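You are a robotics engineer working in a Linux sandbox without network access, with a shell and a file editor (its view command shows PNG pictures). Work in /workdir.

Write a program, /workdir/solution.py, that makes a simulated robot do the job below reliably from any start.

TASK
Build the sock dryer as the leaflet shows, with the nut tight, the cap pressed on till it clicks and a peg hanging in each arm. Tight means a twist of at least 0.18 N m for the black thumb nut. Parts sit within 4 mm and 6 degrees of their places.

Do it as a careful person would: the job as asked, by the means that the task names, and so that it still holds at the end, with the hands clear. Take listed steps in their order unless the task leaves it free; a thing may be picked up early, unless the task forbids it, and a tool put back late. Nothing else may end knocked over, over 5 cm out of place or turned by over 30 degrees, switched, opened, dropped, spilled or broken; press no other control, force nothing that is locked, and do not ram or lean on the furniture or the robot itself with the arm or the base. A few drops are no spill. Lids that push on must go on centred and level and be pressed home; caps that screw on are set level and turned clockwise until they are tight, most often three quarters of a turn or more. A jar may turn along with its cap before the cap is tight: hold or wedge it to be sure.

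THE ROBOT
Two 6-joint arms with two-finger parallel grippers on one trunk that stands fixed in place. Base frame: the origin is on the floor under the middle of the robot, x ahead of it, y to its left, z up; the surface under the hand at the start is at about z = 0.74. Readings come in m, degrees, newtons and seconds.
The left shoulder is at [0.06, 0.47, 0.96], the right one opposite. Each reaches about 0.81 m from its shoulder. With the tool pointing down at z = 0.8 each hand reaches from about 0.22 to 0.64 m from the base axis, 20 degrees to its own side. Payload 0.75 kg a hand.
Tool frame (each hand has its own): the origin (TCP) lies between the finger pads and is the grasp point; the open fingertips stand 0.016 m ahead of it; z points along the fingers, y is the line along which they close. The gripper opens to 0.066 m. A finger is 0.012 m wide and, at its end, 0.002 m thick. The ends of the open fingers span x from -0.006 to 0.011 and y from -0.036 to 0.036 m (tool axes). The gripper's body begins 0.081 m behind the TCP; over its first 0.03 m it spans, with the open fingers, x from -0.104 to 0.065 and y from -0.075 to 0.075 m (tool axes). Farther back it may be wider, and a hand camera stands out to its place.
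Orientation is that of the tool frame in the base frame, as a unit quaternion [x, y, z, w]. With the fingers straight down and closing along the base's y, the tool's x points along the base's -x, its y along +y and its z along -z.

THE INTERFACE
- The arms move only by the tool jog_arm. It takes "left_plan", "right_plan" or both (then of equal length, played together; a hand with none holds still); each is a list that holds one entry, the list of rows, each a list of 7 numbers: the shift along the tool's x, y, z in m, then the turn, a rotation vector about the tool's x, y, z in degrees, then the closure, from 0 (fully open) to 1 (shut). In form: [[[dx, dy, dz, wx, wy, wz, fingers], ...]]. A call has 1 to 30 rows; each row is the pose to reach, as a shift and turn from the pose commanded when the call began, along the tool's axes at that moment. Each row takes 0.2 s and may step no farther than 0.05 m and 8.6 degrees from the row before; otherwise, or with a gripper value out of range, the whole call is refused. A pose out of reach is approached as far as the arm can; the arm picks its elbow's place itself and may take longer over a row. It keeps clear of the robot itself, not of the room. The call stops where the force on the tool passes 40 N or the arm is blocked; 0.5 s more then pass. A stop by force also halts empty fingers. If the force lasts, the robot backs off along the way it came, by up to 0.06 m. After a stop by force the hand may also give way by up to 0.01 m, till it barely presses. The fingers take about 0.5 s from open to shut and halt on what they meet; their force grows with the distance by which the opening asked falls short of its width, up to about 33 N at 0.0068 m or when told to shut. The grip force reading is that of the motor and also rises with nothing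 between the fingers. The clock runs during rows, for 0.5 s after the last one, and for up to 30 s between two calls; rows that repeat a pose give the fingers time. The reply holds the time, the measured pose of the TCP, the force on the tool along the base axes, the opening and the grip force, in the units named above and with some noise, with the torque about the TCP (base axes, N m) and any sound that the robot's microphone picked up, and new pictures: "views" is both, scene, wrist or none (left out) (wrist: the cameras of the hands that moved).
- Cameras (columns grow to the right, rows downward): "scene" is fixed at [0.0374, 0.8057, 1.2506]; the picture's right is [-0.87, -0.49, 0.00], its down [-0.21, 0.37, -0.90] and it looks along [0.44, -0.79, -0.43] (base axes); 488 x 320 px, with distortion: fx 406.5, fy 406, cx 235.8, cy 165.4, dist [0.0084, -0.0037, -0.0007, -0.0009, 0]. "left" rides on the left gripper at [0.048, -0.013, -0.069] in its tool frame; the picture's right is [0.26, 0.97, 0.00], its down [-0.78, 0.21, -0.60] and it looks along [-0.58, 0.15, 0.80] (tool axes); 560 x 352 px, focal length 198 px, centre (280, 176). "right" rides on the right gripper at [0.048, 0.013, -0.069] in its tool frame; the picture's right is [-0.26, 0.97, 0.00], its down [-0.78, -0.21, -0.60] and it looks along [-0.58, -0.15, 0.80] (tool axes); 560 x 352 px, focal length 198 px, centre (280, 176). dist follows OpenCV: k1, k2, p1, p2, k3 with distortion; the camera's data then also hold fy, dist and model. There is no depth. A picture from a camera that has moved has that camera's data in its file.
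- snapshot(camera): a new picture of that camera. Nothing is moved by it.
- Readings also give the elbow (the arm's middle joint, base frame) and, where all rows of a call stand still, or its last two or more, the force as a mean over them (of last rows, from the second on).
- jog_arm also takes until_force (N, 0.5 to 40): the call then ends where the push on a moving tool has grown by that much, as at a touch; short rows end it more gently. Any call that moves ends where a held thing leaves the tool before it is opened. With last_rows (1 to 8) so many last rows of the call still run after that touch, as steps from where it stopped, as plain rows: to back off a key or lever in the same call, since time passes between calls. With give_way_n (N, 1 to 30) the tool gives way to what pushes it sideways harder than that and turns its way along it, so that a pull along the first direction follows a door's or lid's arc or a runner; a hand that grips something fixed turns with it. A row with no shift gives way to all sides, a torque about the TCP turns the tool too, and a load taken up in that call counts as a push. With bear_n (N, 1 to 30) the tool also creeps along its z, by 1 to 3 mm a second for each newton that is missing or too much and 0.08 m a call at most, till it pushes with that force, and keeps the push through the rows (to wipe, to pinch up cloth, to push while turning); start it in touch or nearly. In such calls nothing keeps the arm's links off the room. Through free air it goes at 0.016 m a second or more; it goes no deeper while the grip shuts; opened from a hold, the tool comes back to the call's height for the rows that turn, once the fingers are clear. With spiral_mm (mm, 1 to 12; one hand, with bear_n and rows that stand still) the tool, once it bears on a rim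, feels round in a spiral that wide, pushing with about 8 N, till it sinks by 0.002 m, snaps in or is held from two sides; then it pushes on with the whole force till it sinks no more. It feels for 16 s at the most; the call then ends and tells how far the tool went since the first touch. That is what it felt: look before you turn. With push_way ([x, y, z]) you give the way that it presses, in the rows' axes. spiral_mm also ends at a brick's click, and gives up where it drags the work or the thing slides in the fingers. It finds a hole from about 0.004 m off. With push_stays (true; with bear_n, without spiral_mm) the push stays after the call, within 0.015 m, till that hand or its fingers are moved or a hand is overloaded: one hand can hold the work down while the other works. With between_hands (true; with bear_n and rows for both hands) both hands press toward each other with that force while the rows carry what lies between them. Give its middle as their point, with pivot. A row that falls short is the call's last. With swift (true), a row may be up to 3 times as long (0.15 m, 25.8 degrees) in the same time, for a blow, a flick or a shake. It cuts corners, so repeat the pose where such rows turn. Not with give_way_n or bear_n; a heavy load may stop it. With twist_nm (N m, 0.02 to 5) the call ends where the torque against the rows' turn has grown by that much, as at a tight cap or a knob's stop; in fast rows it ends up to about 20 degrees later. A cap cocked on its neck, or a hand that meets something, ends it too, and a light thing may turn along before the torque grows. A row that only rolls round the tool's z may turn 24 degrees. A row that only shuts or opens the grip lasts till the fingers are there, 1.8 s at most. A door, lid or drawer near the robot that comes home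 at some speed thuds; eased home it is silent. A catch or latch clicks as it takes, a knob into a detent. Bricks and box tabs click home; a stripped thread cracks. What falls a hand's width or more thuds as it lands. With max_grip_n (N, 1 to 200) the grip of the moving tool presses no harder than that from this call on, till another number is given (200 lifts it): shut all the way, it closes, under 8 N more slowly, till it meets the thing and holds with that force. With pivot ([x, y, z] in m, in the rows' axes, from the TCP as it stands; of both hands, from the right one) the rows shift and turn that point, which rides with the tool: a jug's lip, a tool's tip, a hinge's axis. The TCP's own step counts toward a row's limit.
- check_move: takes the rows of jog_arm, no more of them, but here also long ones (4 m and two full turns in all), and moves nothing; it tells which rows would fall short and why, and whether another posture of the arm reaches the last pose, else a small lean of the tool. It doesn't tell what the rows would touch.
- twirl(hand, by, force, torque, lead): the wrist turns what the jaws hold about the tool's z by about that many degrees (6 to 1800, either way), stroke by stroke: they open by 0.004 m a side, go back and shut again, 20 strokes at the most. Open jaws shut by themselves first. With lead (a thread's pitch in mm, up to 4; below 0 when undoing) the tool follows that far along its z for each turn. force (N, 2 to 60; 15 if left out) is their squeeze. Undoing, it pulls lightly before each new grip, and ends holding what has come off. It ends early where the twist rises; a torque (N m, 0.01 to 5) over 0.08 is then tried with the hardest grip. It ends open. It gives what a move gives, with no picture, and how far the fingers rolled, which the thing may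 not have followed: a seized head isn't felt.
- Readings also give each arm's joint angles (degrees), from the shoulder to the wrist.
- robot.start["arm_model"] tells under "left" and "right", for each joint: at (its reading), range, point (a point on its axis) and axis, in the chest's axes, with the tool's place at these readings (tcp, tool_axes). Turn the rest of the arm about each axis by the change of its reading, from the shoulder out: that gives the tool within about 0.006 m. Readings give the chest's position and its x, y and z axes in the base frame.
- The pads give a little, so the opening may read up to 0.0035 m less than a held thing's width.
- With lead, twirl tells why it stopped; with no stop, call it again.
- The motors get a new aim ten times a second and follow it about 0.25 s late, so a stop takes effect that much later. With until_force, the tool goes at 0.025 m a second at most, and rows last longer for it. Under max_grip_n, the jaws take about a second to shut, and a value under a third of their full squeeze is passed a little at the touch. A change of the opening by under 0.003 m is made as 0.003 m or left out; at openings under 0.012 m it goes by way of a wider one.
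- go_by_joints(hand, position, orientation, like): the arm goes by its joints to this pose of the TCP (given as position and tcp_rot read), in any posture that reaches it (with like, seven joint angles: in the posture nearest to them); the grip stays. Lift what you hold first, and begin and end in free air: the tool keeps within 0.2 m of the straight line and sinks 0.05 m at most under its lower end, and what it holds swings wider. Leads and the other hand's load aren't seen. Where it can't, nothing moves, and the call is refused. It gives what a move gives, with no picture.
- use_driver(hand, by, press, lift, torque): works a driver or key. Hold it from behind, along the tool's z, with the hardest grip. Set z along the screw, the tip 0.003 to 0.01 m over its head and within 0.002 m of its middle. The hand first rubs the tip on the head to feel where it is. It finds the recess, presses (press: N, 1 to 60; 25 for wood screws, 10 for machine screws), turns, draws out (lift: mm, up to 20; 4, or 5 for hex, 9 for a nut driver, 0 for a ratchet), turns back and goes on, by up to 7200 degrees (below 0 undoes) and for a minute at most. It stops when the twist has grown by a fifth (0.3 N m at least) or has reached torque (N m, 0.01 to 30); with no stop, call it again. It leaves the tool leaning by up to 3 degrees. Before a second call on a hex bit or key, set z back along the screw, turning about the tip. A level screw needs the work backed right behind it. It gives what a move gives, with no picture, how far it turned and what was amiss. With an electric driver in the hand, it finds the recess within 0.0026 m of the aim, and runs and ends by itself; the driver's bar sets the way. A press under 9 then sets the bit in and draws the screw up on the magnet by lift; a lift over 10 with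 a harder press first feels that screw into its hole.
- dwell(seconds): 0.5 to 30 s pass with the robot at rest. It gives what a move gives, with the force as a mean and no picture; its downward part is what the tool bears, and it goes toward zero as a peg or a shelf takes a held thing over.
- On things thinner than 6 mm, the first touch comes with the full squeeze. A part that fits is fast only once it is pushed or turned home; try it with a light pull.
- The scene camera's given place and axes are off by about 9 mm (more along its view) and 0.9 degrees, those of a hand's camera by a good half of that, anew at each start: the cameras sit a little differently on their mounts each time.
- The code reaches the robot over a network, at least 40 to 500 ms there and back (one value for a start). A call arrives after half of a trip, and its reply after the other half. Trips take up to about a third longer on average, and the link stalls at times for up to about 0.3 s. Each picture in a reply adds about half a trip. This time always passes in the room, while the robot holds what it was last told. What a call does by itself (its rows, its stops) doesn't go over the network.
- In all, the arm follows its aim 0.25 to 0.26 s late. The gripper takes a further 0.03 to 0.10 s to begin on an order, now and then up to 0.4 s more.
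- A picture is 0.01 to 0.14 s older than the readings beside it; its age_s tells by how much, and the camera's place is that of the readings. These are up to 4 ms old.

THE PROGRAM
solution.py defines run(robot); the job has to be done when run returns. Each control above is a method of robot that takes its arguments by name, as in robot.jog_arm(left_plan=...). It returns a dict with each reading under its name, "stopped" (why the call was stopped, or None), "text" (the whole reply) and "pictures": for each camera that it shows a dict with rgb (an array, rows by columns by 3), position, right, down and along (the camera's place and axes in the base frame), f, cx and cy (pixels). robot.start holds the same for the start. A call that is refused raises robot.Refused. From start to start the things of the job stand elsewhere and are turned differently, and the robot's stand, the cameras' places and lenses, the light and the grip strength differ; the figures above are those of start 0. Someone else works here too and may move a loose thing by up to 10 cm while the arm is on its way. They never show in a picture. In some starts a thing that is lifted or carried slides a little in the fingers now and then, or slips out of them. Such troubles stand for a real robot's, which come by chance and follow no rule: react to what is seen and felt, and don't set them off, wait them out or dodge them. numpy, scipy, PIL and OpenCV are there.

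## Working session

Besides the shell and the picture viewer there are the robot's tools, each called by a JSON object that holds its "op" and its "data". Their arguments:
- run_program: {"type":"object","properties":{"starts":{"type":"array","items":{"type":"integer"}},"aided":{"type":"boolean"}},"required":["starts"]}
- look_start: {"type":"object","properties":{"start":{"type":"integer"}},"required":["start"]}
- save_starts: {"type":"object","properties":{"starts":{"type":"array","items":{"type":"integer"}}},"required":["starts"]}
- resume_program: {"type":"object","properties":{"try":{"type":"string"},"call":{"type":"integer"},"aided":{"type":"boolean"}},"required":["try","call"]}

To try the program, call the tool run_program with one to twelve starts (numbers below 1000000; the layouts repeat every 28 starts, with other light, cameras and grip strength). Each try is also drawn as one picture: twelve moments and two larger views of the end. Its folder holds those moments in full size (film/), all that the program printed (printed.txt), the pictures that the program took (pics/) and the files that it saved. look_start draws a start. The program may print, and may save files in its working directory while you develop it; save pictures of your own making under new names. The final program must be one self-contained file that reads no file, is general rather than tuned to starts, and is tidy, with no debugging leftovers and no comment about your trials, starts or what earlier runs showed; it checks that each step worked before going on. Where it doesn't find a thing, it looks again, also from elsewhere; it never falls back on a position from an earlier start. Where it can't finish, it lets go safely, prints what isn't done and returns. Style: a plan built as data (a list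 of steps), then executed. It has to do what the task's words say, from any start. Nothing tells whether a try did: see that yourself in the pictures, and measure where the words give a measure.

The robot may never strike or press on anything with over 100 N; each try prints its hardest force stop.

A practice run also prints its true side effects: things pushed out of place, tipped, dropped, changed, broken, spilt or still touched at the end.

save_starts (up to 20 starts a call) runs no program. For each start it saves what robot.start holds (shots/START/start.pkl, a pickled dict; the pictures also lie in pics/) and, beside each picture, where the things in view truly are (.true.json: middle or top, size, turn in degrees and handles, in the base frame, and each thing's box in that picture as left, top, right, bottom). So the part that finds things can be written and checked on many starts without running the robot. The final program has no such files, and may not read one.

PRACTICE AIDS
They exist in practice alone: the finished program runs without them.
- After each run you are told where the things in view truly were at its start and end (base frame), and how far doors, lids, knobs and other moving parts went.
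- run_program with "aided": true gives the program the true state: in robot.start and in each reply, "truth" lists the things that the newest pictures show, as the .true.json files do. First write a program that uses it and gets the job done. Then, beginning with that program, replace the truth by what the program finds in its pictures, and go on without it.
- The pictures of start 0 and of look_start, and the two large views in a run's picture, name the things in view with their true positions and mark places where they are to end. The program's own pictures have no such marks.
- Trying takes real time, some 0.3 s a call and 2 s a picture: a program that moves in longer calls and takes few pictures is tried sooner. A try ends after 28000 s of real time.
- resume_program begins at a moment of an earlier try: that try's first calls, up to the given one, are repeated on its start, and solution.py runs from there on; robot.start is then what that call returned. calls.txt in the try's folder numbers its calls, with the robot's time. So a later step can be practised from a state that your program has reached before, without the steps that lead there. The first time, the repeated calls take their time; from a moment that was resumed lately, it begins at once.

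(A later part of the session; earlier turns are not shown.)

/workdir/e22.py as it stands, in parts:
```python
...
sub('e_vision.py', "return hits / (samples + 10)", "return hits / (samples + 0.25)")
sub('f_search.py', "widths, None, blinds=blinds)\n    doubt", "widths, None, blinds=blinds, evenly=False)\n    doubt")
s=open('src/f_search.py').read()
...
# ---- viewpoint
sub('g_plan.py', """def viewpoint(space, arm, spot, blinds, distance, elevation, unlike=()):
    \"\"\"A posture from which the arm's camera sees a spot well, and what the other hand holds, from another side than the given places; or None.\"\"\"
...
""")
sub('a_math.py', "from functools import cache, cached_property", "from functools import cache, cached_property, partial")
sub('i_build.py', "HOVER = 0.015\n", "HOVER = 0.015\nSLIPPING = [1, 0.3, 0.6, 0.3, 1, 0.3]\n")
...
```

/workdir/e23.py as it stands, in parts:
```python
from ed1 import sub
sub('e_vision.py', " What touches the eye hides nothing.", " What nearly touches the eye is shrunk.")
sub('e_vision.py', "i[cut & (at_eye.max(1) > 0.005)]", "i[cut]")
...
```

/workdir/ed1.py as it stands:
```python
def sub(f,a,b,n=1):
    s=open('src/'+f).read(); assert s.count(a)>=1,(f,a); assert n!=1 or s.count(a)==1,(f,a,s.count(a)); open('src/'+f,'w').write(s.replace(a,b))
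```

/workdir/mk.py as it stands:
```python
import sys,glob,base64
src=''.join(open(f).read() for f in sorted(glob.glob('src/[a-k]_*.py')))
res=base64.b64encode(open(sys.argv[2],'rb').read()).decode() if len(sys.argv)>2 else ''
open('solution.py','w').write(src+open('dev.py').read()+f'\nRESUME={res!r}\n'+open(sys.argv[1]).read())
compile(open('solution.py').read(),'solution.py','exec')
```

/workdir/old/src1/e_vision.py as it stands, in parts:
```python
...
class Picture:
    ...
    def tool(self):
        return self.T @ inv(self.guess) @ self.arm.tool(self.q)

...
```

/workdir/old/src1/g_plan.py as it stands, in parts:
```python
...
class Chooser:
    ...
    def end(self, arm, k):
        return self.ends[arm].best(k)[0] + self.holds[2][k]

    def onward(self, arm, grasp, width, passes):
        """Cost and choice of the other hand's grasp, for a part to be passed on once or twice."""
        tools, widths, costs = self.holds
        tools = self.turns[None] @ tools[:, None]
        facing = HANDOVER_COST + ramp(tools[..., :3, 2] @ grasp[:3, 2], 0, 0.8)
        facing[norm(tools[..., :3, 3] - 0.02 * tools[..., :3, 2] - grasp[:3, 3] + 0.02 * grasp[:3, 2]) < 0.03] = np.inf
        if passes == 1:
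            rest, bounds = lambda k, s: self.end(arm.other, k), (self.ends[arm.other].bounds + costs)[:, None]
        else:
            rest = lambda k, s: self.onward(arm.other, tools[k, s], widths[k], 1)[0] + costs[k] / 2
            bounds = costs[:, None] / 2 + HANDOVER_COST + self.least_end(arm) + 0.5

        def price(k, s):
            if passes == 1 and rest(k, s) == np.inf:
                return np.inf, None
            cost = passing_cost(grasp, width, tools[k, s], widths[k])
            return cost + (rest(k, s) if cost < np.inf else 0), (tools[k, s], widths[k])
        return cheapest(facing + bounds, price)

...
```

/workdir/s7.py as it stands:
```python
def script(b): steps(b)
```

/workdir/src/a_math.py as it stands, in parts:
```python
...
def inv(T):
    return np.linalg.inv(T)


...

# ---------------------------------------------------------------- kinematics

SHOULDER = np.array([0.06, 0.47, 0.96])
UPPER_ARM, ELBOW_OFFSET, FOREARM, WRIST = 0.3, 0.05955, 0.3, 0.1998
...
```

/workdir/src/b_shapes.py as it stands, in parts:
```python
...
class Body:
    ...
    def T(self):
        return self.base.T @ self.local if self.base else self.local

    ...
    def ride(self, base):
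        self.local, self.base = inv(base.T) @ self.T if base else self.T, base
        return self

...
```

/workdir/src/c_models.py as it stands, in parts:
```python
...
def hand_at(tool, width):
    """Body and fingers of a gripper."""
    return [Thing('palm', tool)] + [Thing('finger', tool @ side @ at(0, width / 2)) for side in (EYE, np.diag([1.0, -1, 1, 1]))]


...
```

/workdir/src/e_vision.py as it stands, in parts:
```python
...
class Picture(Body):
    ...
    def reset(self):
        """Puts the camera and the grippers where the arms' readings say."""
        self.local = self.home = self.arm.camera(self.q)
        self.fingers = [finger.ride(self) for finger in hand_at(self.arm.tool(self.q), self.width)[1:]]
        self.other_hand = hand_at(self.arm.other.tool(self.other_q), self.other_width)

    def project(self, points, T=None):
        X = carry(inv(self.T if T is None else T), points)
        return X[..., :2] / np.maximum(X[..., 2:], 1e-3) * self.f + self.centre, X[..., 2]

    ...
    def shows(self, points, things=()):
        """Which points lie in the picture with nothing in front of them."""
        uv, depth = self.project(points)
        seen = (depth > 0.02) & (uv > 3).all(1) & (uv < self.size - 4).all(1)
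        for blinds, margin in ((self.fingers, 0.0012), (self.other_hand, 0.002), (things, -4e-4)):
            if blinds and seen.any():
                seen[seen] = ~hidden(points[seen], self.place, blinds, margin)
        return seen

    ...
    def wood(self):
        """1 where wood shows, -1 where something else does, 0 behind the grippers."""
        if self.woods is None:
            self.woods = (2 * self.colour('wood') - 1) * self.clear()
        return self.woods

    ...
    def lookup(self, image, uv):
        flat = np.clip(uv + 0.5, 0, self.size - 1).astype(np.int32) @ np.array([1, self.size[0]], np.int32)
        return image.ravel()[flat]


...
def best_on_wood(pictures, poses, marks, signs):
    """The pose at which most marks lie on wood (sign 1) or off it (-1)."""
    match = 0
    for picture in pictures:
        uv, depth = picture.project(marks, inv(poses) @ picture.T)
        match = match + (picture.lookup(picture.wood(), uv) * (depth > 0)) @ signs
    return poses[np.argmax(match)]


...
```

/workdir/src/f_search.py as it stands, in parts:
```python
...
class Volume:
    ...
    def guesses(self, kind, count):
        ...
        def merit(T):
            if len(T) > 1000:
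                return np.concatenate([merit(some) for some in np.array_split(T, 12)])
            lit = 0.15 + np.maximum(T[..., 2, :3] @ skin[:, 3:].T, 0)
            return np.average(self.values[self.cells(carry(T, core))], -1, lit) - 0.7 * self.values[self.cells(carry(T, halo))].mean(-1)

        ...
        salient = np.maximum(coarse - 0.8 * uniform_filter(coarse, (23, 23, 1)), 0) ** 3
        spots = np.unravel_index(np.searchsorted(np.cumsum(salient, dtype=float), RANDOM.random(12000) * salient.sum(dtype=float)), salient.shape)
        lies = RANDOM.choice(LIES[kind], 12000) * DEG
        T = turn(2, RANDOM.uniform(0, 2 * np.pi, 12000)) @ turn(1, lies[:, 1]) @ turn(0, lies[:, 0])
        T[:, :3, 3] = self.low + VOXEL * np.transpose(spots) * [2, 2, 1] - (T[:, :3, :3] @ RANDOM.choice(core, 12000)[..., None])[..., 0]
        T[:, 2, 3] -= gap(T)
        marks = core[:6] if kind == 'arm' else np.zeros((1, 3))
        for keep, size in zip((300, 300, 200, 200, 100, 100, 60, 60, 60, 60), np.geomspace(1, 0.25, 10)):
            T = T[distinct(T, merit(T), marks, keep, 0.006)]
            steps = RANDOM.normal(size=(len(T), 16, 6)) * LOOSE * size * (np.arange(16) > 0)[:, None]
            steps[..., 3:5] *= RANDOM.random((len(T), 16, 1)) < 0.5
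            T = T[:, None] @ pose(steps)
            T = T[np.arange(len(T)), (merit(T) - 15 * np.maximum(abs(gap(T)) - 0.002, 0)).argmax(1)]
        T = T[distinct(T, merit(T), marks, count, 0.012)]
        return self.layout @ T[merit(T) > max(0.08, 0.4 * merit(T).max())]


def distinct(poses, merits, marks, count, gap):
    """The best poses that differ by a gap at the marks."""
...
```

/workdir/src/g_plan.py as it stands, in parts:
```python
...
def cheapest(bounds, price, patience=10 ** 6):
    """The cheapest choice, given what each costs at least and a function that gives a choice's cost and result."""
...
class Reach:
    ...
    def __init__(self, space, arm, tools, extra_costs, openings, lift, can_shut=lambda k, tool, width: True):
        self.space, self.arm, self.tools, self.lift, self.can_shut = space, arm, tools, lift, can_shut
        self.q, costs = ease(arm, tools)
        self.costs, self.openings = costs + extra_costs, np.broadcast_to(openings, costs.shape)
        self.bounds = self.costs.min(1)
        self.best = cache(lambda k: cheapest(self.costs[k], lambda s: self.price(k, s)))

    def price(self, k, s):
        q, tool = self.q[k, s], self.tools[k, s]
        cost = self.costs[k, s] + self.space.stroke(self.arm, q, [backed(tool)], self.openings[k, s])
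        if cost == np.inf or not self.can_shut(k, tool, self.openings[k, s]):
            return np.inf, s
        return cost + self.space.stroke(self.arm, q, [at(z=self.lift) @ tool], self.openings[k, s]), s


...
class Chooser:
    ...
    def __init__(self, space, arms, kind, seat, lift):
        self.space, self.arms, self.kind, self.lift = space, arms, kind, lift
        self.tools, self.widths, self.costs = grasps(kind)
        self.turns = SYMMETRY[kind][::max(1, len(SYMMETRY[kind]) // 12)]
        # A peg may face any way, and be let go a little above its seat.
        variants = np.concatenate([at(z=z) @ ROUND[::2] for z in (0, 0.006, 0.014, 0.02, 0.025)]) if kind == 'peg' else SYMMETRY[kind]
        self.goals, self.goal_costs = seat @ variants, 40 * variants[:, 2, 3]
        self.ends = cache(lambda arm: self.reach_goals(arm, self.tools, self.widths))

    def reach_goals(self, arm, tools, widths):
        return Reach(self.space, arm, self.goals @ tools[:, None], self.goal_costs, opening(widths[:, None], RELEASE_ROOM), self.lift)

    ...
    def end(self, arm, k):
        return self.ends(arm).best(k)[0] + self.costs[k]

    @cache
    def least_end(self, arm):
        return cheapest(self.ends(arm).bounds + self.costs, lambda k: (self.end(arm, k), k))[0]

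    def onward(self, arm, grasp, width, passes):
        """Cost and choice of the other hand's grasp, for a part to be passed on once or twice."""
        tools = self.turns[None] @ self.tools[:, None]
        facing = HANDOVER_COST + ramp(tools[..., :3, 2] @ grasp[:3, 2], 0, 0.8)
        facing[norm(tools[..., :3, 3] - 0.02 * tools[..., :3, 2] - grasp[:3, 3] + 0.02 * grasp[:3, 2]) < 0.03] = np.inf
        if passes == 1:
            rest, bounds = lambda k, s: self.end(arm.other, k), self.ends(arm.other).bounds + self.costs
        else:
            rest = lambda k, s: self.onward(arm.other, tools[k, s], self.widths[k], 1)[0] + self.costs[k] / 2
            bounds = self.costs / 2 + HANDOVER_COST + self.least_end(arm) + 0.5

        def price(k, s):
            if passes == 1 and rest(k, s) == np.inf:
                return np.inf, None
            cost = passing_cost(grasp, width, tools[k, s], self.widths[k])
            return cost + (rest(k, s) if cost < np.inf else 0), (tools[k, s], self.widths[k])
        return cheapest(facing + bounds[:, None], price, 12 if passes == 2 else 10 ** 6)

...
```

```bash
cd /workdir; export OMP_NUM_THREADS=1 OPENBLAS_NUM_THREADS=1; cat > e.py <<'E'
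from ed1 import sub
sub('e_vision.py','''    match = 0
    for picture in pictures:
        uv, depth = picture.project(marks, inv(poses) @ picture.T)
        match = match + (picture.lookup(picture.wood(), uv) * (depth > 0)) @ signs
    return poses[np.argmax(match)]
''','''    def match(some):
        return sum((picture.lookup(picture.wood(), uv) * (depth > 0)) @ signs
                   for picture in pictures for uv, depth in [picture.project(marks, inv(some) @ picture.T)])
    return poses[np.argmax(in_batches(match, poses, 200))]
''')
sub('a_math.py','''

# ---------------------------------------------------------------- kinematics''','''

def in_batches(function, array, size):
    return np.concatenate([function(array[i:i + size]) for i in range(0, len(array), size)])


# ---------------------------------------------------------------- kinematics''')
sub('f_search.py','''            if len(T) > 1000:
                return np.concatenate([merit(some) for some in np.array_split(T, 12)])
''','')
sub('f_search.py','''T = T[distinct(T, merit(T), marks, keep, 0.006)]''','''T = T[distinct(T, in_batches(merit, T, 1000), marks, keep, 0.006)]''')
sub('e_vision.py','''        self.fingers = [finger.ride(self) for finger in hand_at(self.arm.tool(self.q), self.width)[1:]]
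''','''        self.tool = inv(self.T) @ self.arm.tool(self.q)
''')
sub('e_vision.py','''((self.fingers, 0.0012),''','''((hand_at(self.T @ self.tool, self.width)[1:], 0.0012),''')
sub('g_plan.py','''        self.bounds = self.costs.min(1)
        self.best = cache(lambda k: cheapest(self.costs[k], lambda s: self.price(k, s)))
''','''        self.bounds, self.known = self.costs.min(1), {}

    def best(self, k):
        if k not in self.known:
            self.known[k] = cheapest(self.costs[k], partial(self.price, k))
        return self.known[k]
''')
sub('g_plan.py','''        self.ends = cache(lambda arm: self.reach_goals(arm, self.tools, self.widths))
''','''        self.ends = {arm: self.reach_goals(arm, self.tools, self.widths) for arm in arms}
''')
sub('g_plan.py','''self.ends(arm).''','''self.ends[arm].''',0)
sub('g_plan.py','''self.ends(arm.other).''','''self.ends[arm.other].''',0)
sub('g_plan.py','''    @cache
    def least_end''','''    def least_end''')
E
python3 e.py; sed -i 's/if name\[0\]==.g.: p.fingers; p.local/if name[0]=="g": p.local/' off.py; grep -n "fingers" src/e_vision.py src/f_search.py src/h_work.py; time python3 t81.py 2>&1 | cut -c1-150
```

```text
src/h_work.py:114:            arm.fingers(OPEN)
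loaded rss 101 peak 100 numpy now/peak [0, 0]
pictures rss 173 peak 173 numpy now/peak [56, 66]
find_board rss 193 peak 219 numpy now/peak [71, 97]
align rss 194 peak 219 numpy now/peak [72, 74]
align rss 221 peak 221 numpy now/peak [92, 106]
   gather 0 24 dish:0.92@[0.395 0.371 0.771] up 1.0 missing ['hub', 'disc', 'arm', 'sleeve', 'nut', 'cap']
dish rss 275 peak 324 numpy now/peak [110, 189]
   gather 0 24 hub:0.96@[ 0.439 -0.207  0.761] up 1.0 missing ['disc', 'arm', 'sleeve', 'nut', 'cap']
hub rss 244 peak 324 numpy now/peak [110, 178]
   gather 0 24 disc:0.88@[ 0.289 -0.21   0.752] up 1.0 missing ['arm', 'sleeve', 'nut', 'cap']
disc rss 313 peak 324 numpy now/peak [110, 179]
   gather 0 24 arm:0.92@[0.536 0.238 0.768] up 1.0 arm:0.90@[0.536 0.284 0.768] up 1.0 arm:0.89@[0.536 0.375 0.768] up 1.0 arm:0.86@[0.536 0.192 0.768
arm rss 334 peak 334 numpy now/peak [110, 189]
   gather 0 24 sleeve:0.91@[0.323 0.279 0.771] up 1.0 sleeve:0.89@[0.62  0.347 0.77 ] up 1.0 missing ['nut', 'cap']
sleeve rss 334 peak 334 numpy now/peak [110, 178]
   gather 0 24 nut:0.91@[ 0.356 -0.312  0.757] up 1.0 missing ['cap']
nut rss 334 peak 334 numpy now/peak [110, 189]
   gather 0 24 cap:0.84@[ 0.615 -0.461  0.759] up 1.0 missing []
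cap rss 334 peak 334 numpy now/peak [110, 189]
   gather 0 24 missing []
peg rss 334 peak 334 numpy now/peak [110, 129]
fit rss 334 peak 334 numpy now/peak [110, 115]
freed rss 238 peak 334 numpy now/peak [2, 110]
   pick 1.6s left {} skew 0 w 0.0254 0.041 part [0.395 0.371 0.77 ] pad [-0.     0.     0.008] z [-0.58 -0.51 -0.64] q [  0.  46.  91. -28.  87. -23.]
dish rss 238 peak 334 numpy now/peak [7, 33]
   pick 1.7s left {} skew 0 w 0.026 0.042 part [0.323 0.279 0.771] pad [-0.  0.  0.] z [ 0.38  0.66 -0.65] q [-62.  38. 112.  46.  70.  31.]
sleeve rss 238 peak 334 numpy now/peak [9, 25]
   pick 3.8s right {} skew 0 w 0.058 0.066 part [ 0.439 -0.207  0.761] pad [-0. -0. -0.] z [ 0.2  -0.46 -0.87] q [ 47.  45.  82. -32.  69. 126.]
hub rss 238 peak 334 numpy now/peak [7, 12]
   pick 2.5s right {} skew 0 w 0.0542 0.066 part [ 0.289 -0.21   0.752] pad [-0.     0.     0.002] z [-0.16  0.22 -0.96] q [  40.   24.  124.   26.   
disc rss 238 peak 334 numpy now/peak [8, 18]
   pick 2.2s right {} skew 0 w 0.0312 0.047 part [ 0.356 -0.313  0.756] pad [ 0.    -0.     0.003] z [-0.44 -0.24 -0.86] q [29. 40. 96. -2. 75. -2.]
nut rss 238 peak 334 numpy now/peak [8, 14]
   pick 5.5s right {} skew 0 w 0.017 0.033 part [ 0.615 -0.461  0.758] pad [-0.     0.    -0.002] z [ 0.03 -0.05 -1.  ] q [   3.   52.   64.   -5.   6
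cap rss 238 peak 334 numpy now/peak [8, 14]
   pick 6.6s left {} skew 0 w 0.0092 0.025 part [0.536 0.376 0.768] pad [-0.   -0.    0.01] z [-0.26  0.   -0.97] q [-11.  51.  63.  -1.  81.  -6.]
arm rss 238 peak 334 numpy now/peak [7, 21]
   pick 27.7s left {'daring': True} skew 0 w 0.0092 0.024 part [0.536 0.376 0.768] pad [ 0.001 -0.     0.014] z [-0.17 -0.   -0.98] q [-11.  47.  70. 
arm daring rss 238 peak 846 numpy now/peak [7, 697]
real	1m42.338s
user	1m46.241s
sys	0m2.607s
```

```bash
cd /workdir; export OMP_NUM_THREADS=1 OPENBLAS_NUM_THREADS=1; grep -E "straighten|rub|>>" runs/032_start43/trace.txt | cut -c1-120; awk '/^CK 13 /{f=1} /^CK 14 /{f=0} f&&/pick|take|>>|CK|lower/' runs/032_start43/trace.txt | cut -c1-200; python3 t68.py "032_start43"; python3 t74.py 032_start43 15 15 x; python3 mk.py s7.py && rm -rf old/src_032 && cp -r src old/src_033
```

```text
   rub 860 0.4 [ 2.1  2.2 21.7] [ 0.5 -0.1 20.6]
>> 1229 cap: the cap needs a new grip
>> 1316 peg 1: the peg has shifted in the hand
   rub 1394 0.4 [ 3.9  2.3 52.6] [-0.5 -0.1 52.8]
   rub 1396 1.2 [-0.5 -0.1 52.8] [ 0.7 -0.9 52.9]
   rub 1399 2.0 [ 0.7 -0.9 52.9] [-2.   0.9 52.7]
>> 1430 peg 2: the peg has shifted in the hand
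   rub 1459 0.4 [ 2.6  1.4 48.7] [-0.6  0.5 42.5]
   rub 1467 0.4 [ 4.8  3.4 24.3] [ 3.5  0.3 24.1]
   rub 1469 1.2 [ 3.5  0.3 24.1] [ 2.7 -1.  23.7]
   rub 1472 2.0 [ 2.7 -1.  23.7] [ 2.  -2.6 21.4]
>> 1622 peg 5: the peg has shifted in the hand
>> 1699 DONE 3622
CK 13 call 1211 t 2557 06:21:07
   pick 2.6s right {} skew 0 w 0.017 0.033 part [ 0.612 -0.421  0.759] pad [-0.    -0.     0.001] z [ 0.01 -0.02 -1.  ] q [   6.   53.   61.   -5.   66. -167.]
   take 1225 right True 0.017 0.0167 [-3.2  1.3  2.7 -0.3 -0.7  0.3]
>> 1229 cap: the cap needs a new grip
   pick 1.7s right {} skew 0 w 0.017 0.033 part [0.36  0.094 0.759] pad [-0.    -0.     0.001] z [ 0.42  0.32 -0.85] q [ 67.  56.  62. -28.  38.  44.]
   take 1255 right True 0.017 0.0167 [-1.1  0.4  0.1 -0.1 -0.2 -0.3]
   lower 1277 True [ 0.5  0.  13.1] [0.1 0.6 0.6]
032_start43 
      final +0/1.1 -1/1.6 -1/1.1 +0/0.3 +0/1.5 +0/0.4
032_start43 7 0.7s target yaw>2: 0 tilt>2: 0 of 7 rating [0.2  0.7  0.75] all yaw>2: 0 tilt>2: 6 of 42
```

```bash
cd /workdir; grep -c "def straighten\|def in_batches\|def put_to_rest" solution.py; free -m | head -2
```

```text
3
               total        used        free      shared  buff/cache   available
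Mem:            3984         384        3324          13         519        3600
```

{"op": "run_program", "data": {"starts": [61,62,64,68,72,73,78,81,82], "aided": true}}

```text
start 61: the program ran to its end; ended at 3914 s after 1862 calls; force stops 0; side effects: none; picture: runs/033_start61/film.png
truly, at the start (base frame, m): peg dish middle [0.394, 0.371, 0.77], turned 174.0 degrees; mast sleeve middle [0.322, 0.279, 0.77], turned 1.0 degrees; mast sleeve middle [0.619, 0.346, 0.77], turned -87.0 degrees; dryer hub middle [0.436, -0.207, 0.761], turned 159.0 degrees; dryer arm middle [0.534, 0.375, 0.768], turned 0.0 degrees; hanging peg middle [0.561, -0.205, 0.789], turned -90.0 degrees; dryer arm middle [0.534, 0.329, 0.768], turned 0.0 degrees; hanging peg middle [0.561, -0.252, 0.789], turned -90.0 degrees; dryer arm middle [0.534, 0.283, 0.768], turned 0.0 degrees; hanging peg middle [0.561, -0.299, 0.789], turned -90.0 degrees; dryer arm middle [0.534, 0.237, 0.768], turned 0.0 degrees; hanging peg middle [0.561, -0.346, 0.789], turned -90.0 degrees; dryer arm middle [0.534, 0.191, 0.768], turned 0.0 degrees; hanging peg middle [0.561, -0.393, 0.789], turned -90.0 degrees; dryer arm middle [0.645, 0.21, 0.748], turned -101.0 degrees; hanging peg middle [0.561, -0.44, 0.789], turned -90.0 degrees
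truly, at the end (base frame, m): peg dish middle [0.484, -0.04, 0.79], turned -144.0 degrees; mast sleeve middle [0.484, -0.041, 0.832], turned -163.0 degrees; mast sleeve middle [0.484, -0.04, 0.874], turned -79.0 degrees; dryer hub middle [0.484, -0.04, 0.907], turned -99.0 degrees; dryer arm middle [0.55, -0.015, 0.917], turned 21.0 degrees; hanging peg middle [0.396, 0.03, 0.915], turned -118.0 degrees; dryer arm middle [0.495, 0.03, 0.917], turned 82.0 degrees; hanging peg middle [0.589, 0.001, 0.915], turned -15.0 degrees; dryer arm middle [0.473, -0.109, 0.918], turned -99.0 degrees; hanging peg middle [0.467, -0.149, 0.917], turned 61.0 degrees; dryer arm middle [0.429, 0.004, 0.917], turned 141.0 degrees; hanging peg middle [0.571, -0.11, 0.916], turned -123.0 degrees; hanging peg middle [0.381, -0.079, 0.916], turned -120.0 degrees; dryer arm middle [0.419, -0.065, 0.917], turned -159.0 degrees; hanging peg middle [0.501, 0.071, 0.915], turned -152.0 degrees; clamp disc middle [0.485, -0.039, 0.937], turned 66.0 degrees
arm 1: the arm needs a new grip
arm 1: the right arm was stopped
arm 1: something holds the right hand off the arm
arm 1: the right arm was stopped
arm 3: the arm has shifted in the hand
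arm 3: the arm has shifted in the hand
arm 4: the arm has shifted in the hand
arm 4: the arm needs a new grip
arm 4: the arm is not seen in its seat
cap: the cap needs a new grip
DONE 3897

start 62: the program ran to its end; ended at 2619 s after 1529 calls; force stops 0; side effects: none; picture: runs/033_start62/film.png
truly, at the start (base frame, m): peg dish middle [0.39, 0.245, 0.77], turned 90.0 degrees; mast sleeve middle [0.303, 0.184, 0.77], turned 73.0 degrees; mast sleeve middle [0.318, 0.116, 0.77], turned -72.0 degrees; dryer hub middle [0.343, -0.249, 0.761], turned 178.0 degrees; dryer arm middle [0.538, 0.372, 0.752], turned -26.0 degrees; hanging peg middle [0.561, -0.255, 0.789], turned -90.0 degrees; dryer arm middle [0.534, 0.279, 0.768], turned 0.0 degrees; hanging peg middle [0.561, -0.302, 0.789], turned -90.0 degrees; dryer arm middle [0.534, 0.233, 0.768], turned 0.0 degrees; hanging peg middle [0.561, -0.349, 0.789], turned -90.0 degrees; dryer arm middle [0.534, 0.187, 0.768], turned 0.0 degrees; hanging peg middle [0.561, -0.396, 0.789], turned -90.0 degrees; dryer arm middle [0.653, 0.1, 0.752], turned 146.0 degrees; hanging peg middle [0.561, -0.443, 0.789], turned -90.0 degrees; dryer arm middle [0.534, 0.095, 0.768], turned 0.0 degrees; hanging peg middle [0.561, -0.49, 0.789], turned -90.0 degrees
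truly, at the end (base frame, m): peg dish middle [0.487, -0.08, 0.79], turned 91.0 degrees; mast sleeve middle [0.487, -0.079, 0.874], turned 28.0 degrees; mast sleeve middle [0.487, -0.08, 0.832], turned -159.0 degrees; dryer hub middle [0.487, -0.08, 0.907], turned -34.0 degrees; dryer arm middle [0.549, -0.05, 0.917], turned 26.0 degrees; hanging peg middle [0.396, -0.017, 0.916], turned -77.0 degrees; dryer arm middle [0.481, -0.15, 0.917], turned -94.0 degrees; hanging peg middle [0.578, -0.143, 0.915], turned -174.0 degrees; dryer arm middle [0.429, -0.04, 0.917], turned 145.0 degrees; hanging peg middle [0.494, 0.031, 0.915], turned 43.0 degrees; dryer arm middle [0.544, -0.12, 0.917], turned -34.0 degrees; hanging peg middle [0.385, -0.129, 0.915], turned -73.0 degrees; dryer arm middle [0.492, -0.01, 0.917], turned 86.0 degrees; hanging peg middle [0.477, -0.191, 0.915], turned 28.0 degrees; dryer arm middle [0.423, -0.11, 0.917], turned -154.0 degrees; hanging peg middle [0.586, -0.031, 0.915], turned -74.0 degrees
peg 1: something holds the right hand off the peg
DONE 2610

start 64: the program ran to its end; ended at 2786 s after 1612 calls; force stops 0; side effects: none; picture: runs/033_start64/film.png
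truly, at the start (base frame, m): peg dish middle [0.34, 0.186, 0.77], turned 92.0 degrees; mast sleeve middle [0.294, 0.286, 0.77], turned -39.0 degrees; mast sleeve middle [0.338, 0.093, 0.77], turned 129.0 degrees; dryer hub middle [0.459, -0.253, 0.761], turned -50.0 degrees; dryer arm middle [0.545, 0.371, 0.752], turned 51.0 degrees; hanging peg middle [0.561, -0.255, 0.789], turned -90.0 degrees; dryer arm middle [0.463, 0.354, 0.752], turned 91.0 degrees; hanging peg middle [0.561, -0.302, 0.789], turned -90.0 degrees; dryer arm middle [0.534, 0.233, 0.768], turned 0.0 degrees; hanging peg middle [0.561, -0.349, 0.789], turned -90.0 degrees; dryer arm middle [0.534, 0.187, 0.768], turned 0.0 degrees; hanging peg middle [0.561, -0.396, 0.789], turned -90.0 degrees; dryer arm middle [0.64, 0.089, 0.748], turned -90.0 degrees; hanging peg middle [0.561, -0.443, 0.789], turned -90.0 degrees; dryer arm middle [0.534, 0.095, 0.768], turned 0.0 degrees; hanging peg middle [0.561, -0.49, 0.789], turned -90.0 degrees
truly, at the end (base frame, m): peg dish middle [0.485, -0.084, 0.79], turned -7.0 degrees; mast sleeve middle [0.485, -0.084, 0.832], turned -142.0 degrees; mast sleeve middle [0.485, -0.083, 0.874], turned 107.0 degrees; dryer hub middle [0.485, -0.083, 0.907], turned 25.0 degrees; dryer arm middle [0.478, -0.153, 0.917], turned -97.0 degrees; hanging peg middle [0.384, -0.13, 0.915], turned -73.0 degrees; dryer arm middle [0.548, -0.053, 0.917], turned 25.0 degrees; hanging peg middle [0.495, 0.028, 0.915], turned -95.0 degrees; dryer arm middle [0.492, -0.013, 0.917], turned 85.0 degrees; hanging peg middle [0.577, -0.147, 0.916], turned 4.0 degrees; dryer arm middle [0.542, -0.123, 0.917], turned -35.0 degrees; hanging peg middle [0.585, -0.035, 0.916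], turned -115.0 degrees; dryer arm middle [0.421, -0.113, 0.917], turned -155.0 degrees; hanging peg middle [0.392, -0.021, 0.915], turned -34.0 degrees; dryer arm middle [0.427, -0.044, 0.917], turned 146.0 degrees; hanging peg middle [0.473, -0.195, 0.916], turned -55.0 degrees
arm 6: the arm is not seen in its seat
cap: something holds the right hand off the cap
cap: the cap needs a new grip
peg 4: the peg is not seen in its seat
DONE 2770

start 68: the program ran to its end; ended at 3406 s after 1654 calls; force stops 0; side effects: sd peg2 is still touched; picture: runs/033_start68/film.png
truly, at the start (base frame, m): peg dish middle [0.352, 0.297, 0.77], turned 8.0 degrees; mast sleeve middle [0.428, 0.489, 0.752], turned 175.0 degrees; mast sleeve middle [0.35, 0.203, 0.77], turned -127.0 degrees; dryer hub middle [0.421, -0.148, 0.761], turned -12.0 degrees; dryer arm middle [0.534, 0.425, 0.768], turned 0.0 degrees; dryer arm middle [0.375, 0.449, 0.752], turned 114.0 degrees; dryer arm middle [0.534, 0.333, 0.768], turned 0.0 degrees; hanging peg middle [0.561, -0.249, 0.789], turned -90.0 degrees; dryer arm middle [0.534, 0.287, 0.768], turned 0.0 degrees; hanging peg middle [0.561, -0.296, 0.789], turned -90.0 degrees; dryer arm middle [0.658, 0.247, 0.748], turned 77.0 degrees; hanging peg middle [0.561, -0.343, 0.789], turned -90.0 degrees; dryer arm middle [0.534, 0.195, 0.768], turned 0.0 degrees; hanging peg middle [0.561, -0.39, 0.789], turned -90.0 degrees; clamp disc middle [0.289, -0.225, 0.753], turned 114.0 degrees; black thumb nut middle [0.316, -0.141, 0.757], turned 157.0 degrees
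truly, at the end (base frame, m): peg dish middle [0.487, 0.022, 0.79], turned 174.0 degrees; mast sleeve middle [0.487, 0.022, 0.874], turned -69.0 degrees; mast sleeve middle [0.487, 0.022, 0.832], turned 165.0 degrees; dryer hub middle [0.487, 0.022, 0.907], turned -30.0 degrees; dryer arm middle [0.546, 0.059, 0.917], turned 33.0 degrees; dryer arm middle [0.549, -0.012, 0.917], turned -29.0 degrees; hanging peg middle [0.489, 0.135, 0.916], turned -59.0 degrees; dryer arm middle [0.488, 0.092, 0.917], turned 89.0 degrees; hanging peg middle [0.39, 0.079, 0.977], turned 50.0 degrees; dryer arm middle [0.487, -0.048, 0.917], turned -90.0 degrees; hanging peg middle [0.586, -0.032, 0.915], turned -144.0 degrees; dryer arm middle [0.426, -0.012, 0.917], turned -151.0 degrees; dryer arm middle [0.427, 0.057, 0.919], turned 150.0 degrees; hanging peg middle [0.581, 0.082, 0.915], turned -131.0 degrees; clamp disc middle [0.487, 0.021, 0.937], turned -50.0 degrees; black thumb nut middle [0.487, 0.022, 0.95], turned 125.0 degrees
hub: the hub slipped out of the right hand
arm 1: the arm slipped out of the right hand
arm 1: the arm has shifted in the hand
arm 4: the arm has shifted in the hand
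arm 4: the arm has shifted in the hand
cap: no free way for the right arm
cap: the cap needs a new grip
Traceback (most recent call last):
  File "solution.py", line 2053, in attempt
    step.action(builder, step)
    ~~~~~~~~~~~^^^^^^^^^^^^^^^
  File "solution.py", line 1912, in install
    self.line_up(arm, goal, step.depth, partial(self.watch, arm, mouth, sweep))
    ~~~~~~~~~~~~^^^^^^^^^^^^^^^^^^^^^^^^^^^^^^^^^^^^^^^^^^^^^^^^^^^^^^^^^^^^^^^
  File "solution.py", line 1804, in line_up
    afresh = not (watch(misses > 0) if afresh else self.inspect(arm)) or goal.base.kind == 'arm' and goal.base.rating < 0.5
                  ~~~~~^^^^^^^^^^^^
  File "solution.py", line 1743, in watch
    whim = [unit(RANDOM.normal(size=3))] * vary
           ~~~~~~~~~~~~~~~~~~~~~~~~~~~~~~^~~~~~
TypeError: can't multiply sequence by non-int of type 'numpy.bool'

start 72: the program ran to its end; ended at 2809 s after 1639 calls; force stops 0; side effects: none; picture: runs/033_start72/film.png
truly, at the start (base frame, m): peg dish middle [0.386, 0.422, 0.768], turned 124.0 degrees; mast sleeve middle [0.556, 0.449, 0.752], turned -179.0 degrees; mast sleeve middle [0.359, 0.176, 0.77], turned -135.0 degrees; dryer hub middle [0.463, -0.196, 0.761], turned 100.0 degrees; dryer arm middle [0.534, 0.375, 0.768], turned 0.0 degrees; hanging peg middle [0.561, -0.205, 0.789], turned -90.0 degrees; dryer arm middle [0.397, 0.257, 0.757], turned 146.0 degrees; hanging peg middle [0.561, -0.252, 0.789], turned -90.0 degrees; dryer arm middle [0.534, 0.283, 0.768], turned 0.0 degrees; hanging peg middle [0.561, -0.299, 0.789], turned -90.0 degrees; dryer arm middle [0.534, 0.237, 0.768], turned 0.0 degrees; hanging peg middle [0.561, -0.346, 0.789], turned -90.0 degrees; dryer arm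 middle [0.534, 0.191, 0.768], turned 0.0 degrees; hanging peg middle [0.561, -0.393, 0.789], turned -90.0 degrees; dryer arm middle [0.534, 0.145, 0.768], turned 0.0 degrees; clamp disc middle [0.363, -0.209, 0.753], turned 1.0 degrees
truly, at the end (base frame, m): peg dish middle [0.485, -0.034, 0.79], turned -92.0 degrees; mast sleeve middle [0.484, -0.034, 0.874], turned 14.0 degrees; mast sleeve middle [0.484, -0.034, 0.832], turned -82.0 degrees; dryer hub middle [0.484, -0.034, 0.907], turned -150.0 degrees; dryer arm middle [0.424, 0.001, 0.917], turned 150.0 degrees; hanging peg middle [0.387, -0.09, 0.915], turned -130.0 degrees; dryer arm middle [0.544, 0.001, 0.917], turned 30.0 degrees; hanging peg middle [0.387, 0.021, 0.915], turned -88.0 degrees; dryer arm middle [0.484, 0.035, 0.917], turned 90.0 degrees; hanging peg middle [0.481, -0.146, 0.915], turned -71.0 degrees; dryer arm middle [0.482, -0.105, 0.917], turned -92.0 degrees; hanging peg middle [0.58, -0.092, 0.915], turned -129.0 degrees; dryer arm middle [0.544, -0.071, 0.917], turned -31.0 degrees; hanging peg middle [0.58, 0.022, 0.916], turned -112.0 degrees; dryer arm middle [0.423, -0.069, 0.917], turned -150.0 degrees; hanging peg middle [0.484, 0.077, 0.916], turned -12.0 degrees
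arm 1: the arm has shifted in the hand
arm 1: the arm needs a new grip
arm 3: the arm is not where it was
arm 5: the arm has shifted in the hand
DONE 2792

start 73: the program ran to its end; ended at 2975 s after 1708 calls; force stops 0; side effects: none; picture: runs/033_start73/film.png
truly, at the start (base frame, m): peg dish middle [0.464, 0.208, 0.77], turned -79.0 degrees; mast sleeve middle [0.433, 0.354, 0.77], turned -78.0 degrees; mast sleeve middle [0.385, 0.124, 0.77], turned 81.0 degrees; dryer hub middle [0.518, -0.241, 0.761], turned 156.0 degrees; dryer arm middle [0.584, 0.325, 0.768], turned 0.0 degrees; hanging peg middle [0.611, -0.255, 0.789], turned -90.0 degrees; dryer arm middle [0.38, 0.364, 0.752], turned -81.0 degrees; hanging peg middle [0.611, -0.302, 0.789], turned -90.0 degrees; dryer arm middle [0.584, 0.233, 0.768], turned 0.0 degrees; hanging peg middle [0.611, -0.349, 0.789], turned -90.0 degrees; dryer arm middle [0.584, 0.187, 0.768], turned 0.0 degrees; hanging peg middle [0.611, -0.396, 0.789], turned -90.0 degrees; dryer arm middle [0.584, 0.141, 0.768], turned 0.0 degrees; hanging peg middle [0.611, -0.443, 0.789], turned -90.0 degrees; dryer arm middle [0.697, 0.135, 0.748], turned 82.0 degrees; hanging peg middle [0.611, -0.49, 0.789], turned -90.0 degrees
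truly, at the end (base frame, m): peg dish middle [0.537, -0.082, 0.79], turned -118.0 degrees; mast sleeve middle [0.537, -0.081, 0.874], turned 172.0 degrees; mast sleeve middle [0.537, -0.081, 0.832], turned 57.0 degrees; dryer hub middle [0.537, -0.081, 0.907], turned -88.0 degrees; dryer arm middle [0.474, -0.048, 0.917], turned 152.0 degrees; hanging peg middle [0.44, -0.14, 0.915], turned -46.0 degrees; dryer arm middle [0.595, -0.044, 0.917], turned 32.0 degrees; hanging peg middle [0.634, -0.134, 0.918], turned -128.0 degrees; dryer arm middle [0.598, -0.114, 0.919], turned -28.0 degrees; hanging peg middle [0.533, 0.03, 0.915], turned -107.0 degrees; dryer arm middle [0.534, -0.011, 0.917], turned 92.0 degrees; hanging peg middle [0.437, -0.028, 0.915], turned -88.0 degrees; dryer arm middle [0.538, -0.151, 0.917], turned -89.0 degrees; hanging peg middle [0.54, -0.193, 0.916], turned -47.0 degrees; dryer arm middle [0.477, -0.118, 0.917], turned -148.0 degrees; hanging peg middle [0.631, -0.021, 0.916], turned -84.0 degrees
lower sleeve: the sleeve is not where it was
arm 4: the arm has shifted in the hand
arm 4: the arm has shifted in the hand
DONE 2961

start 78: the program ran to its end; ended at 3524 s after 2043 calls; force stops 0; side effects: none; picture: runs/033_start78/film.png
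truly, at the start (base frame, m): peg dish middle [0.44, 0.404, 0.77], turned -91.0 degrees; mast sleeve middle [0.376, 0.28, 0.77], turned 124.0 degrees; mast sleeve middle [0.702, 0.212, 0.761], turned -70.0 degrees; dryer hub middle [0.513, -0.167, 0.761], turned 133.0 degrees; dryer arm middle [0.604, 0.455, 0.757], turned -7.0 degrees; hanging peg middle [0.611, -0.155, 0.789], turned -90.0 degrees; dryer arm middle [0.584, 0.379, 0.768], turned 0.0 degrees; hanging peg middle [0.611, -0.202, 0.789], turned -90.0 degrees; dryer arm middle [0.461, 0.476, 0.748], turned 0.0 degrees; hanging peg middle [0.611, -0.249, 0.789], turned -90.0 degrees; dryer arm middle [0.584, 0.287, 0.768], turned 0.0 degrees; hanging peg middle [0.611, -0.296, 0.789], turned -90.0 degrees; dryer arm middle [0.58, 0.197, 0.758], turned 98.0 degrees; hanging peg middle [0.611, -0.343, 0.789], turned -90.0 degrees; dryer arm middle [0.713, 0.357, 0.756], turned -72.0 degrees; hanging peg middle [0.611, -0.39, 0.789], turned -90.0 degrees
truly, at the end (base frame, m): peg dish middle [0.536, 0.022, 0.79], turned 157.0 degrees; mast sleeve middle [0.536, 0.022, 0.832], turned 165.0 degrees; mast sleeve middle [0.536, 0.022, 0.874], turned -106.0 degrees; dryer hub middle [0.536, 0.023, 0.907], turned -152.0 degrees; dryer arm middle [0.534, -0.047, 0.917], turned -92.0 degrees; hanging peg middle [0.441, 0.082, 0.915], turned -91.0 degrees; dryer arm middle [0.597, 0.057, 0.917], turned 29.0 degrees; hanging peg middle [0.532, -0.089, 0.916], turned -53.0 degrees; dryer arm middle [0.539, 0.093, 0.917], turned 87.0 degrees; hanging peg middle [0.634, 0.077, 0.915], turned 21.0 degrees; dryer arm middle [0.595, -0.014, 0.917], turned -32.0 degrees; hanging peg middle [0.438, -0.029, 0.915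], turned -71.0 degrees; dryer arm middle [0.474, -0.01, 0.917], turned -152.0 degrees; hanging peg middle [0.631, -0.035, 0.915], turned -159.0 degrees; dryer arm middle [0.476, 0.06, 0.917], turned 148.0 degrees; hanging peg middle [0.541, 0.135, 0.915], turned -49.0 degrees
arm 5: something holds the left hand off the arm
arm 6: the arm is not between the fingers
arm 6: the arm is not between the fingers
arm 6: the arm is not between the fingers
peg 1: the peg has shifted in the hand
peg 1: the peg needs a new grip
peg 1: the left arm was stopped
DONE 3508

start 81: the program ran to its end; ended at 3339 s after 1711 calls; force stops 0; side effects: none; picture: runs/033_start81/film.png
truly, at the start (base frame, m): peg dish middle [0.336, 0.331, 0.77], turned -13.0 degrees; mast sleeve middle [0.442, 0.247, 0.77], turned -34.0 degrees; mast sleeve middle [0.332, 0.103, 0.77], turned -93.0 degrees; dryer hub middle [0.422, -0.295, 0.761], turned 7.0 degrees; dryer arm middle [0.534, 0.325, 0.768], turned 0.0 degrees; hanging peg middle [0.561, -0.255, 0.789], turned -90.0 degrees; dryer arm middle [0.56, 0.264, 0.767], turned 28.0 degrees; hanging peg middle [0.561, -0.302, 0.789], turned -90.0 degrees; dryer arm middle [0.34, 0.178, 0.757], turned -149.0 degrees; hanging peg middle [0.561, -0.349, 0.789], turned -90.0 degrees; dryer arm middle [0.534, 0.187, 0.768], turned 0.0 degrees; hanging peg middle [0.561, -0.396, 0.789], turned -90.0 degrees; dryer arm middle [0.538, 0.407, 0.748], turned 26.0 degrees; hanging peg middle [0.561, -0.443, 0.789], turned -90.0 degrees; dryer arm middle [0.534, 0.095, 0.768], turned 0.0 degrees; hanging peg middle [0.561, -0.49, 0.789], turned -90.0 degrees
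truly, at the end (base frame, m): peg dish middle [0.487, -0.082, 0.79], turned 84.0 degrees; mast sleeve middle [0.486, -0.082, 0.832], turned -87.0 degrees; mast sleeve middle [0.486, -0.082, 0.874], turned -116.0 degrees; dryer hub middle [0.486, -0.081, 0.907], turned 143.0 degrees; dryer arm middle [0.43, -0.039, 0.917], turned 143.0 degrees; hanging peg middle [0.383, -0.125, 0.915], turned -76.0 degrees; dryer arm middle [0.495, -0.012, 0.917], turned 82.0 degrees; hanging peg middle [0.575, -0.148, 0.915], turned -116.0 degrees; dryer arm middle [0.542, -0.124, 0.917], turned -37.0 degrees; hanging peg middle [0.588, -0.038, 0.916], turned -95.0 degrees; dryer arm middle [0.477, -0.151, 0.917], turned -97.0 degrees; hanging peg middle [0.397, -0.014, 0.915], turned -37.0 degrees; dryer arm middle [0.55, -0.054, 0.917], turned 23.0 degrees; hanging peg middle [0.472, -0.192, 0.915], turned -59.0 degrees; dryer arm middle [0.421, -0.109, 0.917], turned -157.0 degrees; hanging peg middle [0.501, 0.03, 0.916], turned -117.0 degrees
arm 6: the arm is not where it was
arm 6: the arm is not seen in its seat
cap: the cap needs a new grip
peg 3: something holds the right hand off the peg
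peg 3: the peg has shifted in the hand
DONE 3323

start 82: the program ran to its end; ended at 2546 s after 1202 calls; force stops 1, the hardest at 40 N; side effects: none; picture: runs/033_start82/film.png
truly, at the start (base frame, m): peg dish middle [0.4, 0.346, 0.77], turned -94.0 degrees; mast sleeve middle [0.48, 0.304, 0.77], turned -111.0 degrees; mast sleeve middle [0.432, 0.227, 0.77], turned -175.0 degrees; dryer hub middle [0.595, -0.144, 0.761], turned 43.0 degrees; dryer arm middle [0.633, 0.402, 0.768], turned -167.0 degrees; hanging peg middle [0.661, -0.155, 0.789], turned -90.0 degrees; dryer arm middle [0.547, 0.358, 0.757], turned 92.0 degrees; hanging peg middle [0.661, -0.202, 0.789], turned -90.0 degrees; dryer arm middle [0.634, 0.333, 0.768], turned 0.0 degrees; hanging peg middle [0.661, -0.249, 0.789], turned -90.0 degrees; dryer arm middle [0.634, 0.287, 0.768], turned 0.0 degrees; hanging peg middle [0.661, -0.296, 0.789], turned -90.0 degrees; dryer arm middle [0.54, 0.497, 0.748], turned 29.0 degrees; hanging peg middle [0.661, -0.343, 0.789], turned -90.0 degrees; dryer arm middle [0.737, 0.331, 0.749], turned 93.0 degrees; hanging peg middle [0.661, -0.39, 0.789], turned -90.0 degrees
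truly, at the end (base frame, m): peg dish middle [0.586, 0.02, 0.79], turned -62.0 degrees; mast sleeve middle [0.587, 0.019, 0.832], turned 108.0 degrees; dryer hub middle [0.586, 0.02, 0.907], turned 88.0 degrees; dryer arm middle [0.649, 0.053, 0.914], turned 27.0 degrees; dryer arm middle [0.59, 0.091, 0.914], turned 88.0 degrees; hanging peg middle [0.662, -0.202, 0.789], turned -90.0 degrees; dryer arm middle [0.583, -0.05, 0.915], turned -92.0 degrees; hanging peg middle [0.662, -0.249, 0.789], turned -90.0 degrees; dryer arm middle [0.527, 0.058, 0.915], turned 148.0 degrees; hanging peg middle [0.662, -0.296, 0.789], turned -90.0 degrees; dryer arm middle [0.646, -0.017, 0.914], turned -32.0 degrees; hanging peg middle [0.662, -0.343, 0.789], turned -90.0 degrees; dryer arm middle [0.423, -0.073, 0.765], turned -151.0 degrees; hanging peg middle [0.662, -0.39, 0.789], turned -90.0 degrees; clamp disc middle [0.578, -0.288, 0.753], turned -146.0 degrees; black thumb nut middle [0.474, -0.195, 0.757], turned -120.0 degrees
arm 6: the arm is not where it was
arm 6: the arm is not between the fingers
arm 6: no arm can be taken
arm 6: no arm can be taken
arm 6: the right arm was stopped
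arm 6: the left arm cannot reach that far
arm 6: the arm slipped out of the left hand
FAILED 10 arm 6
```

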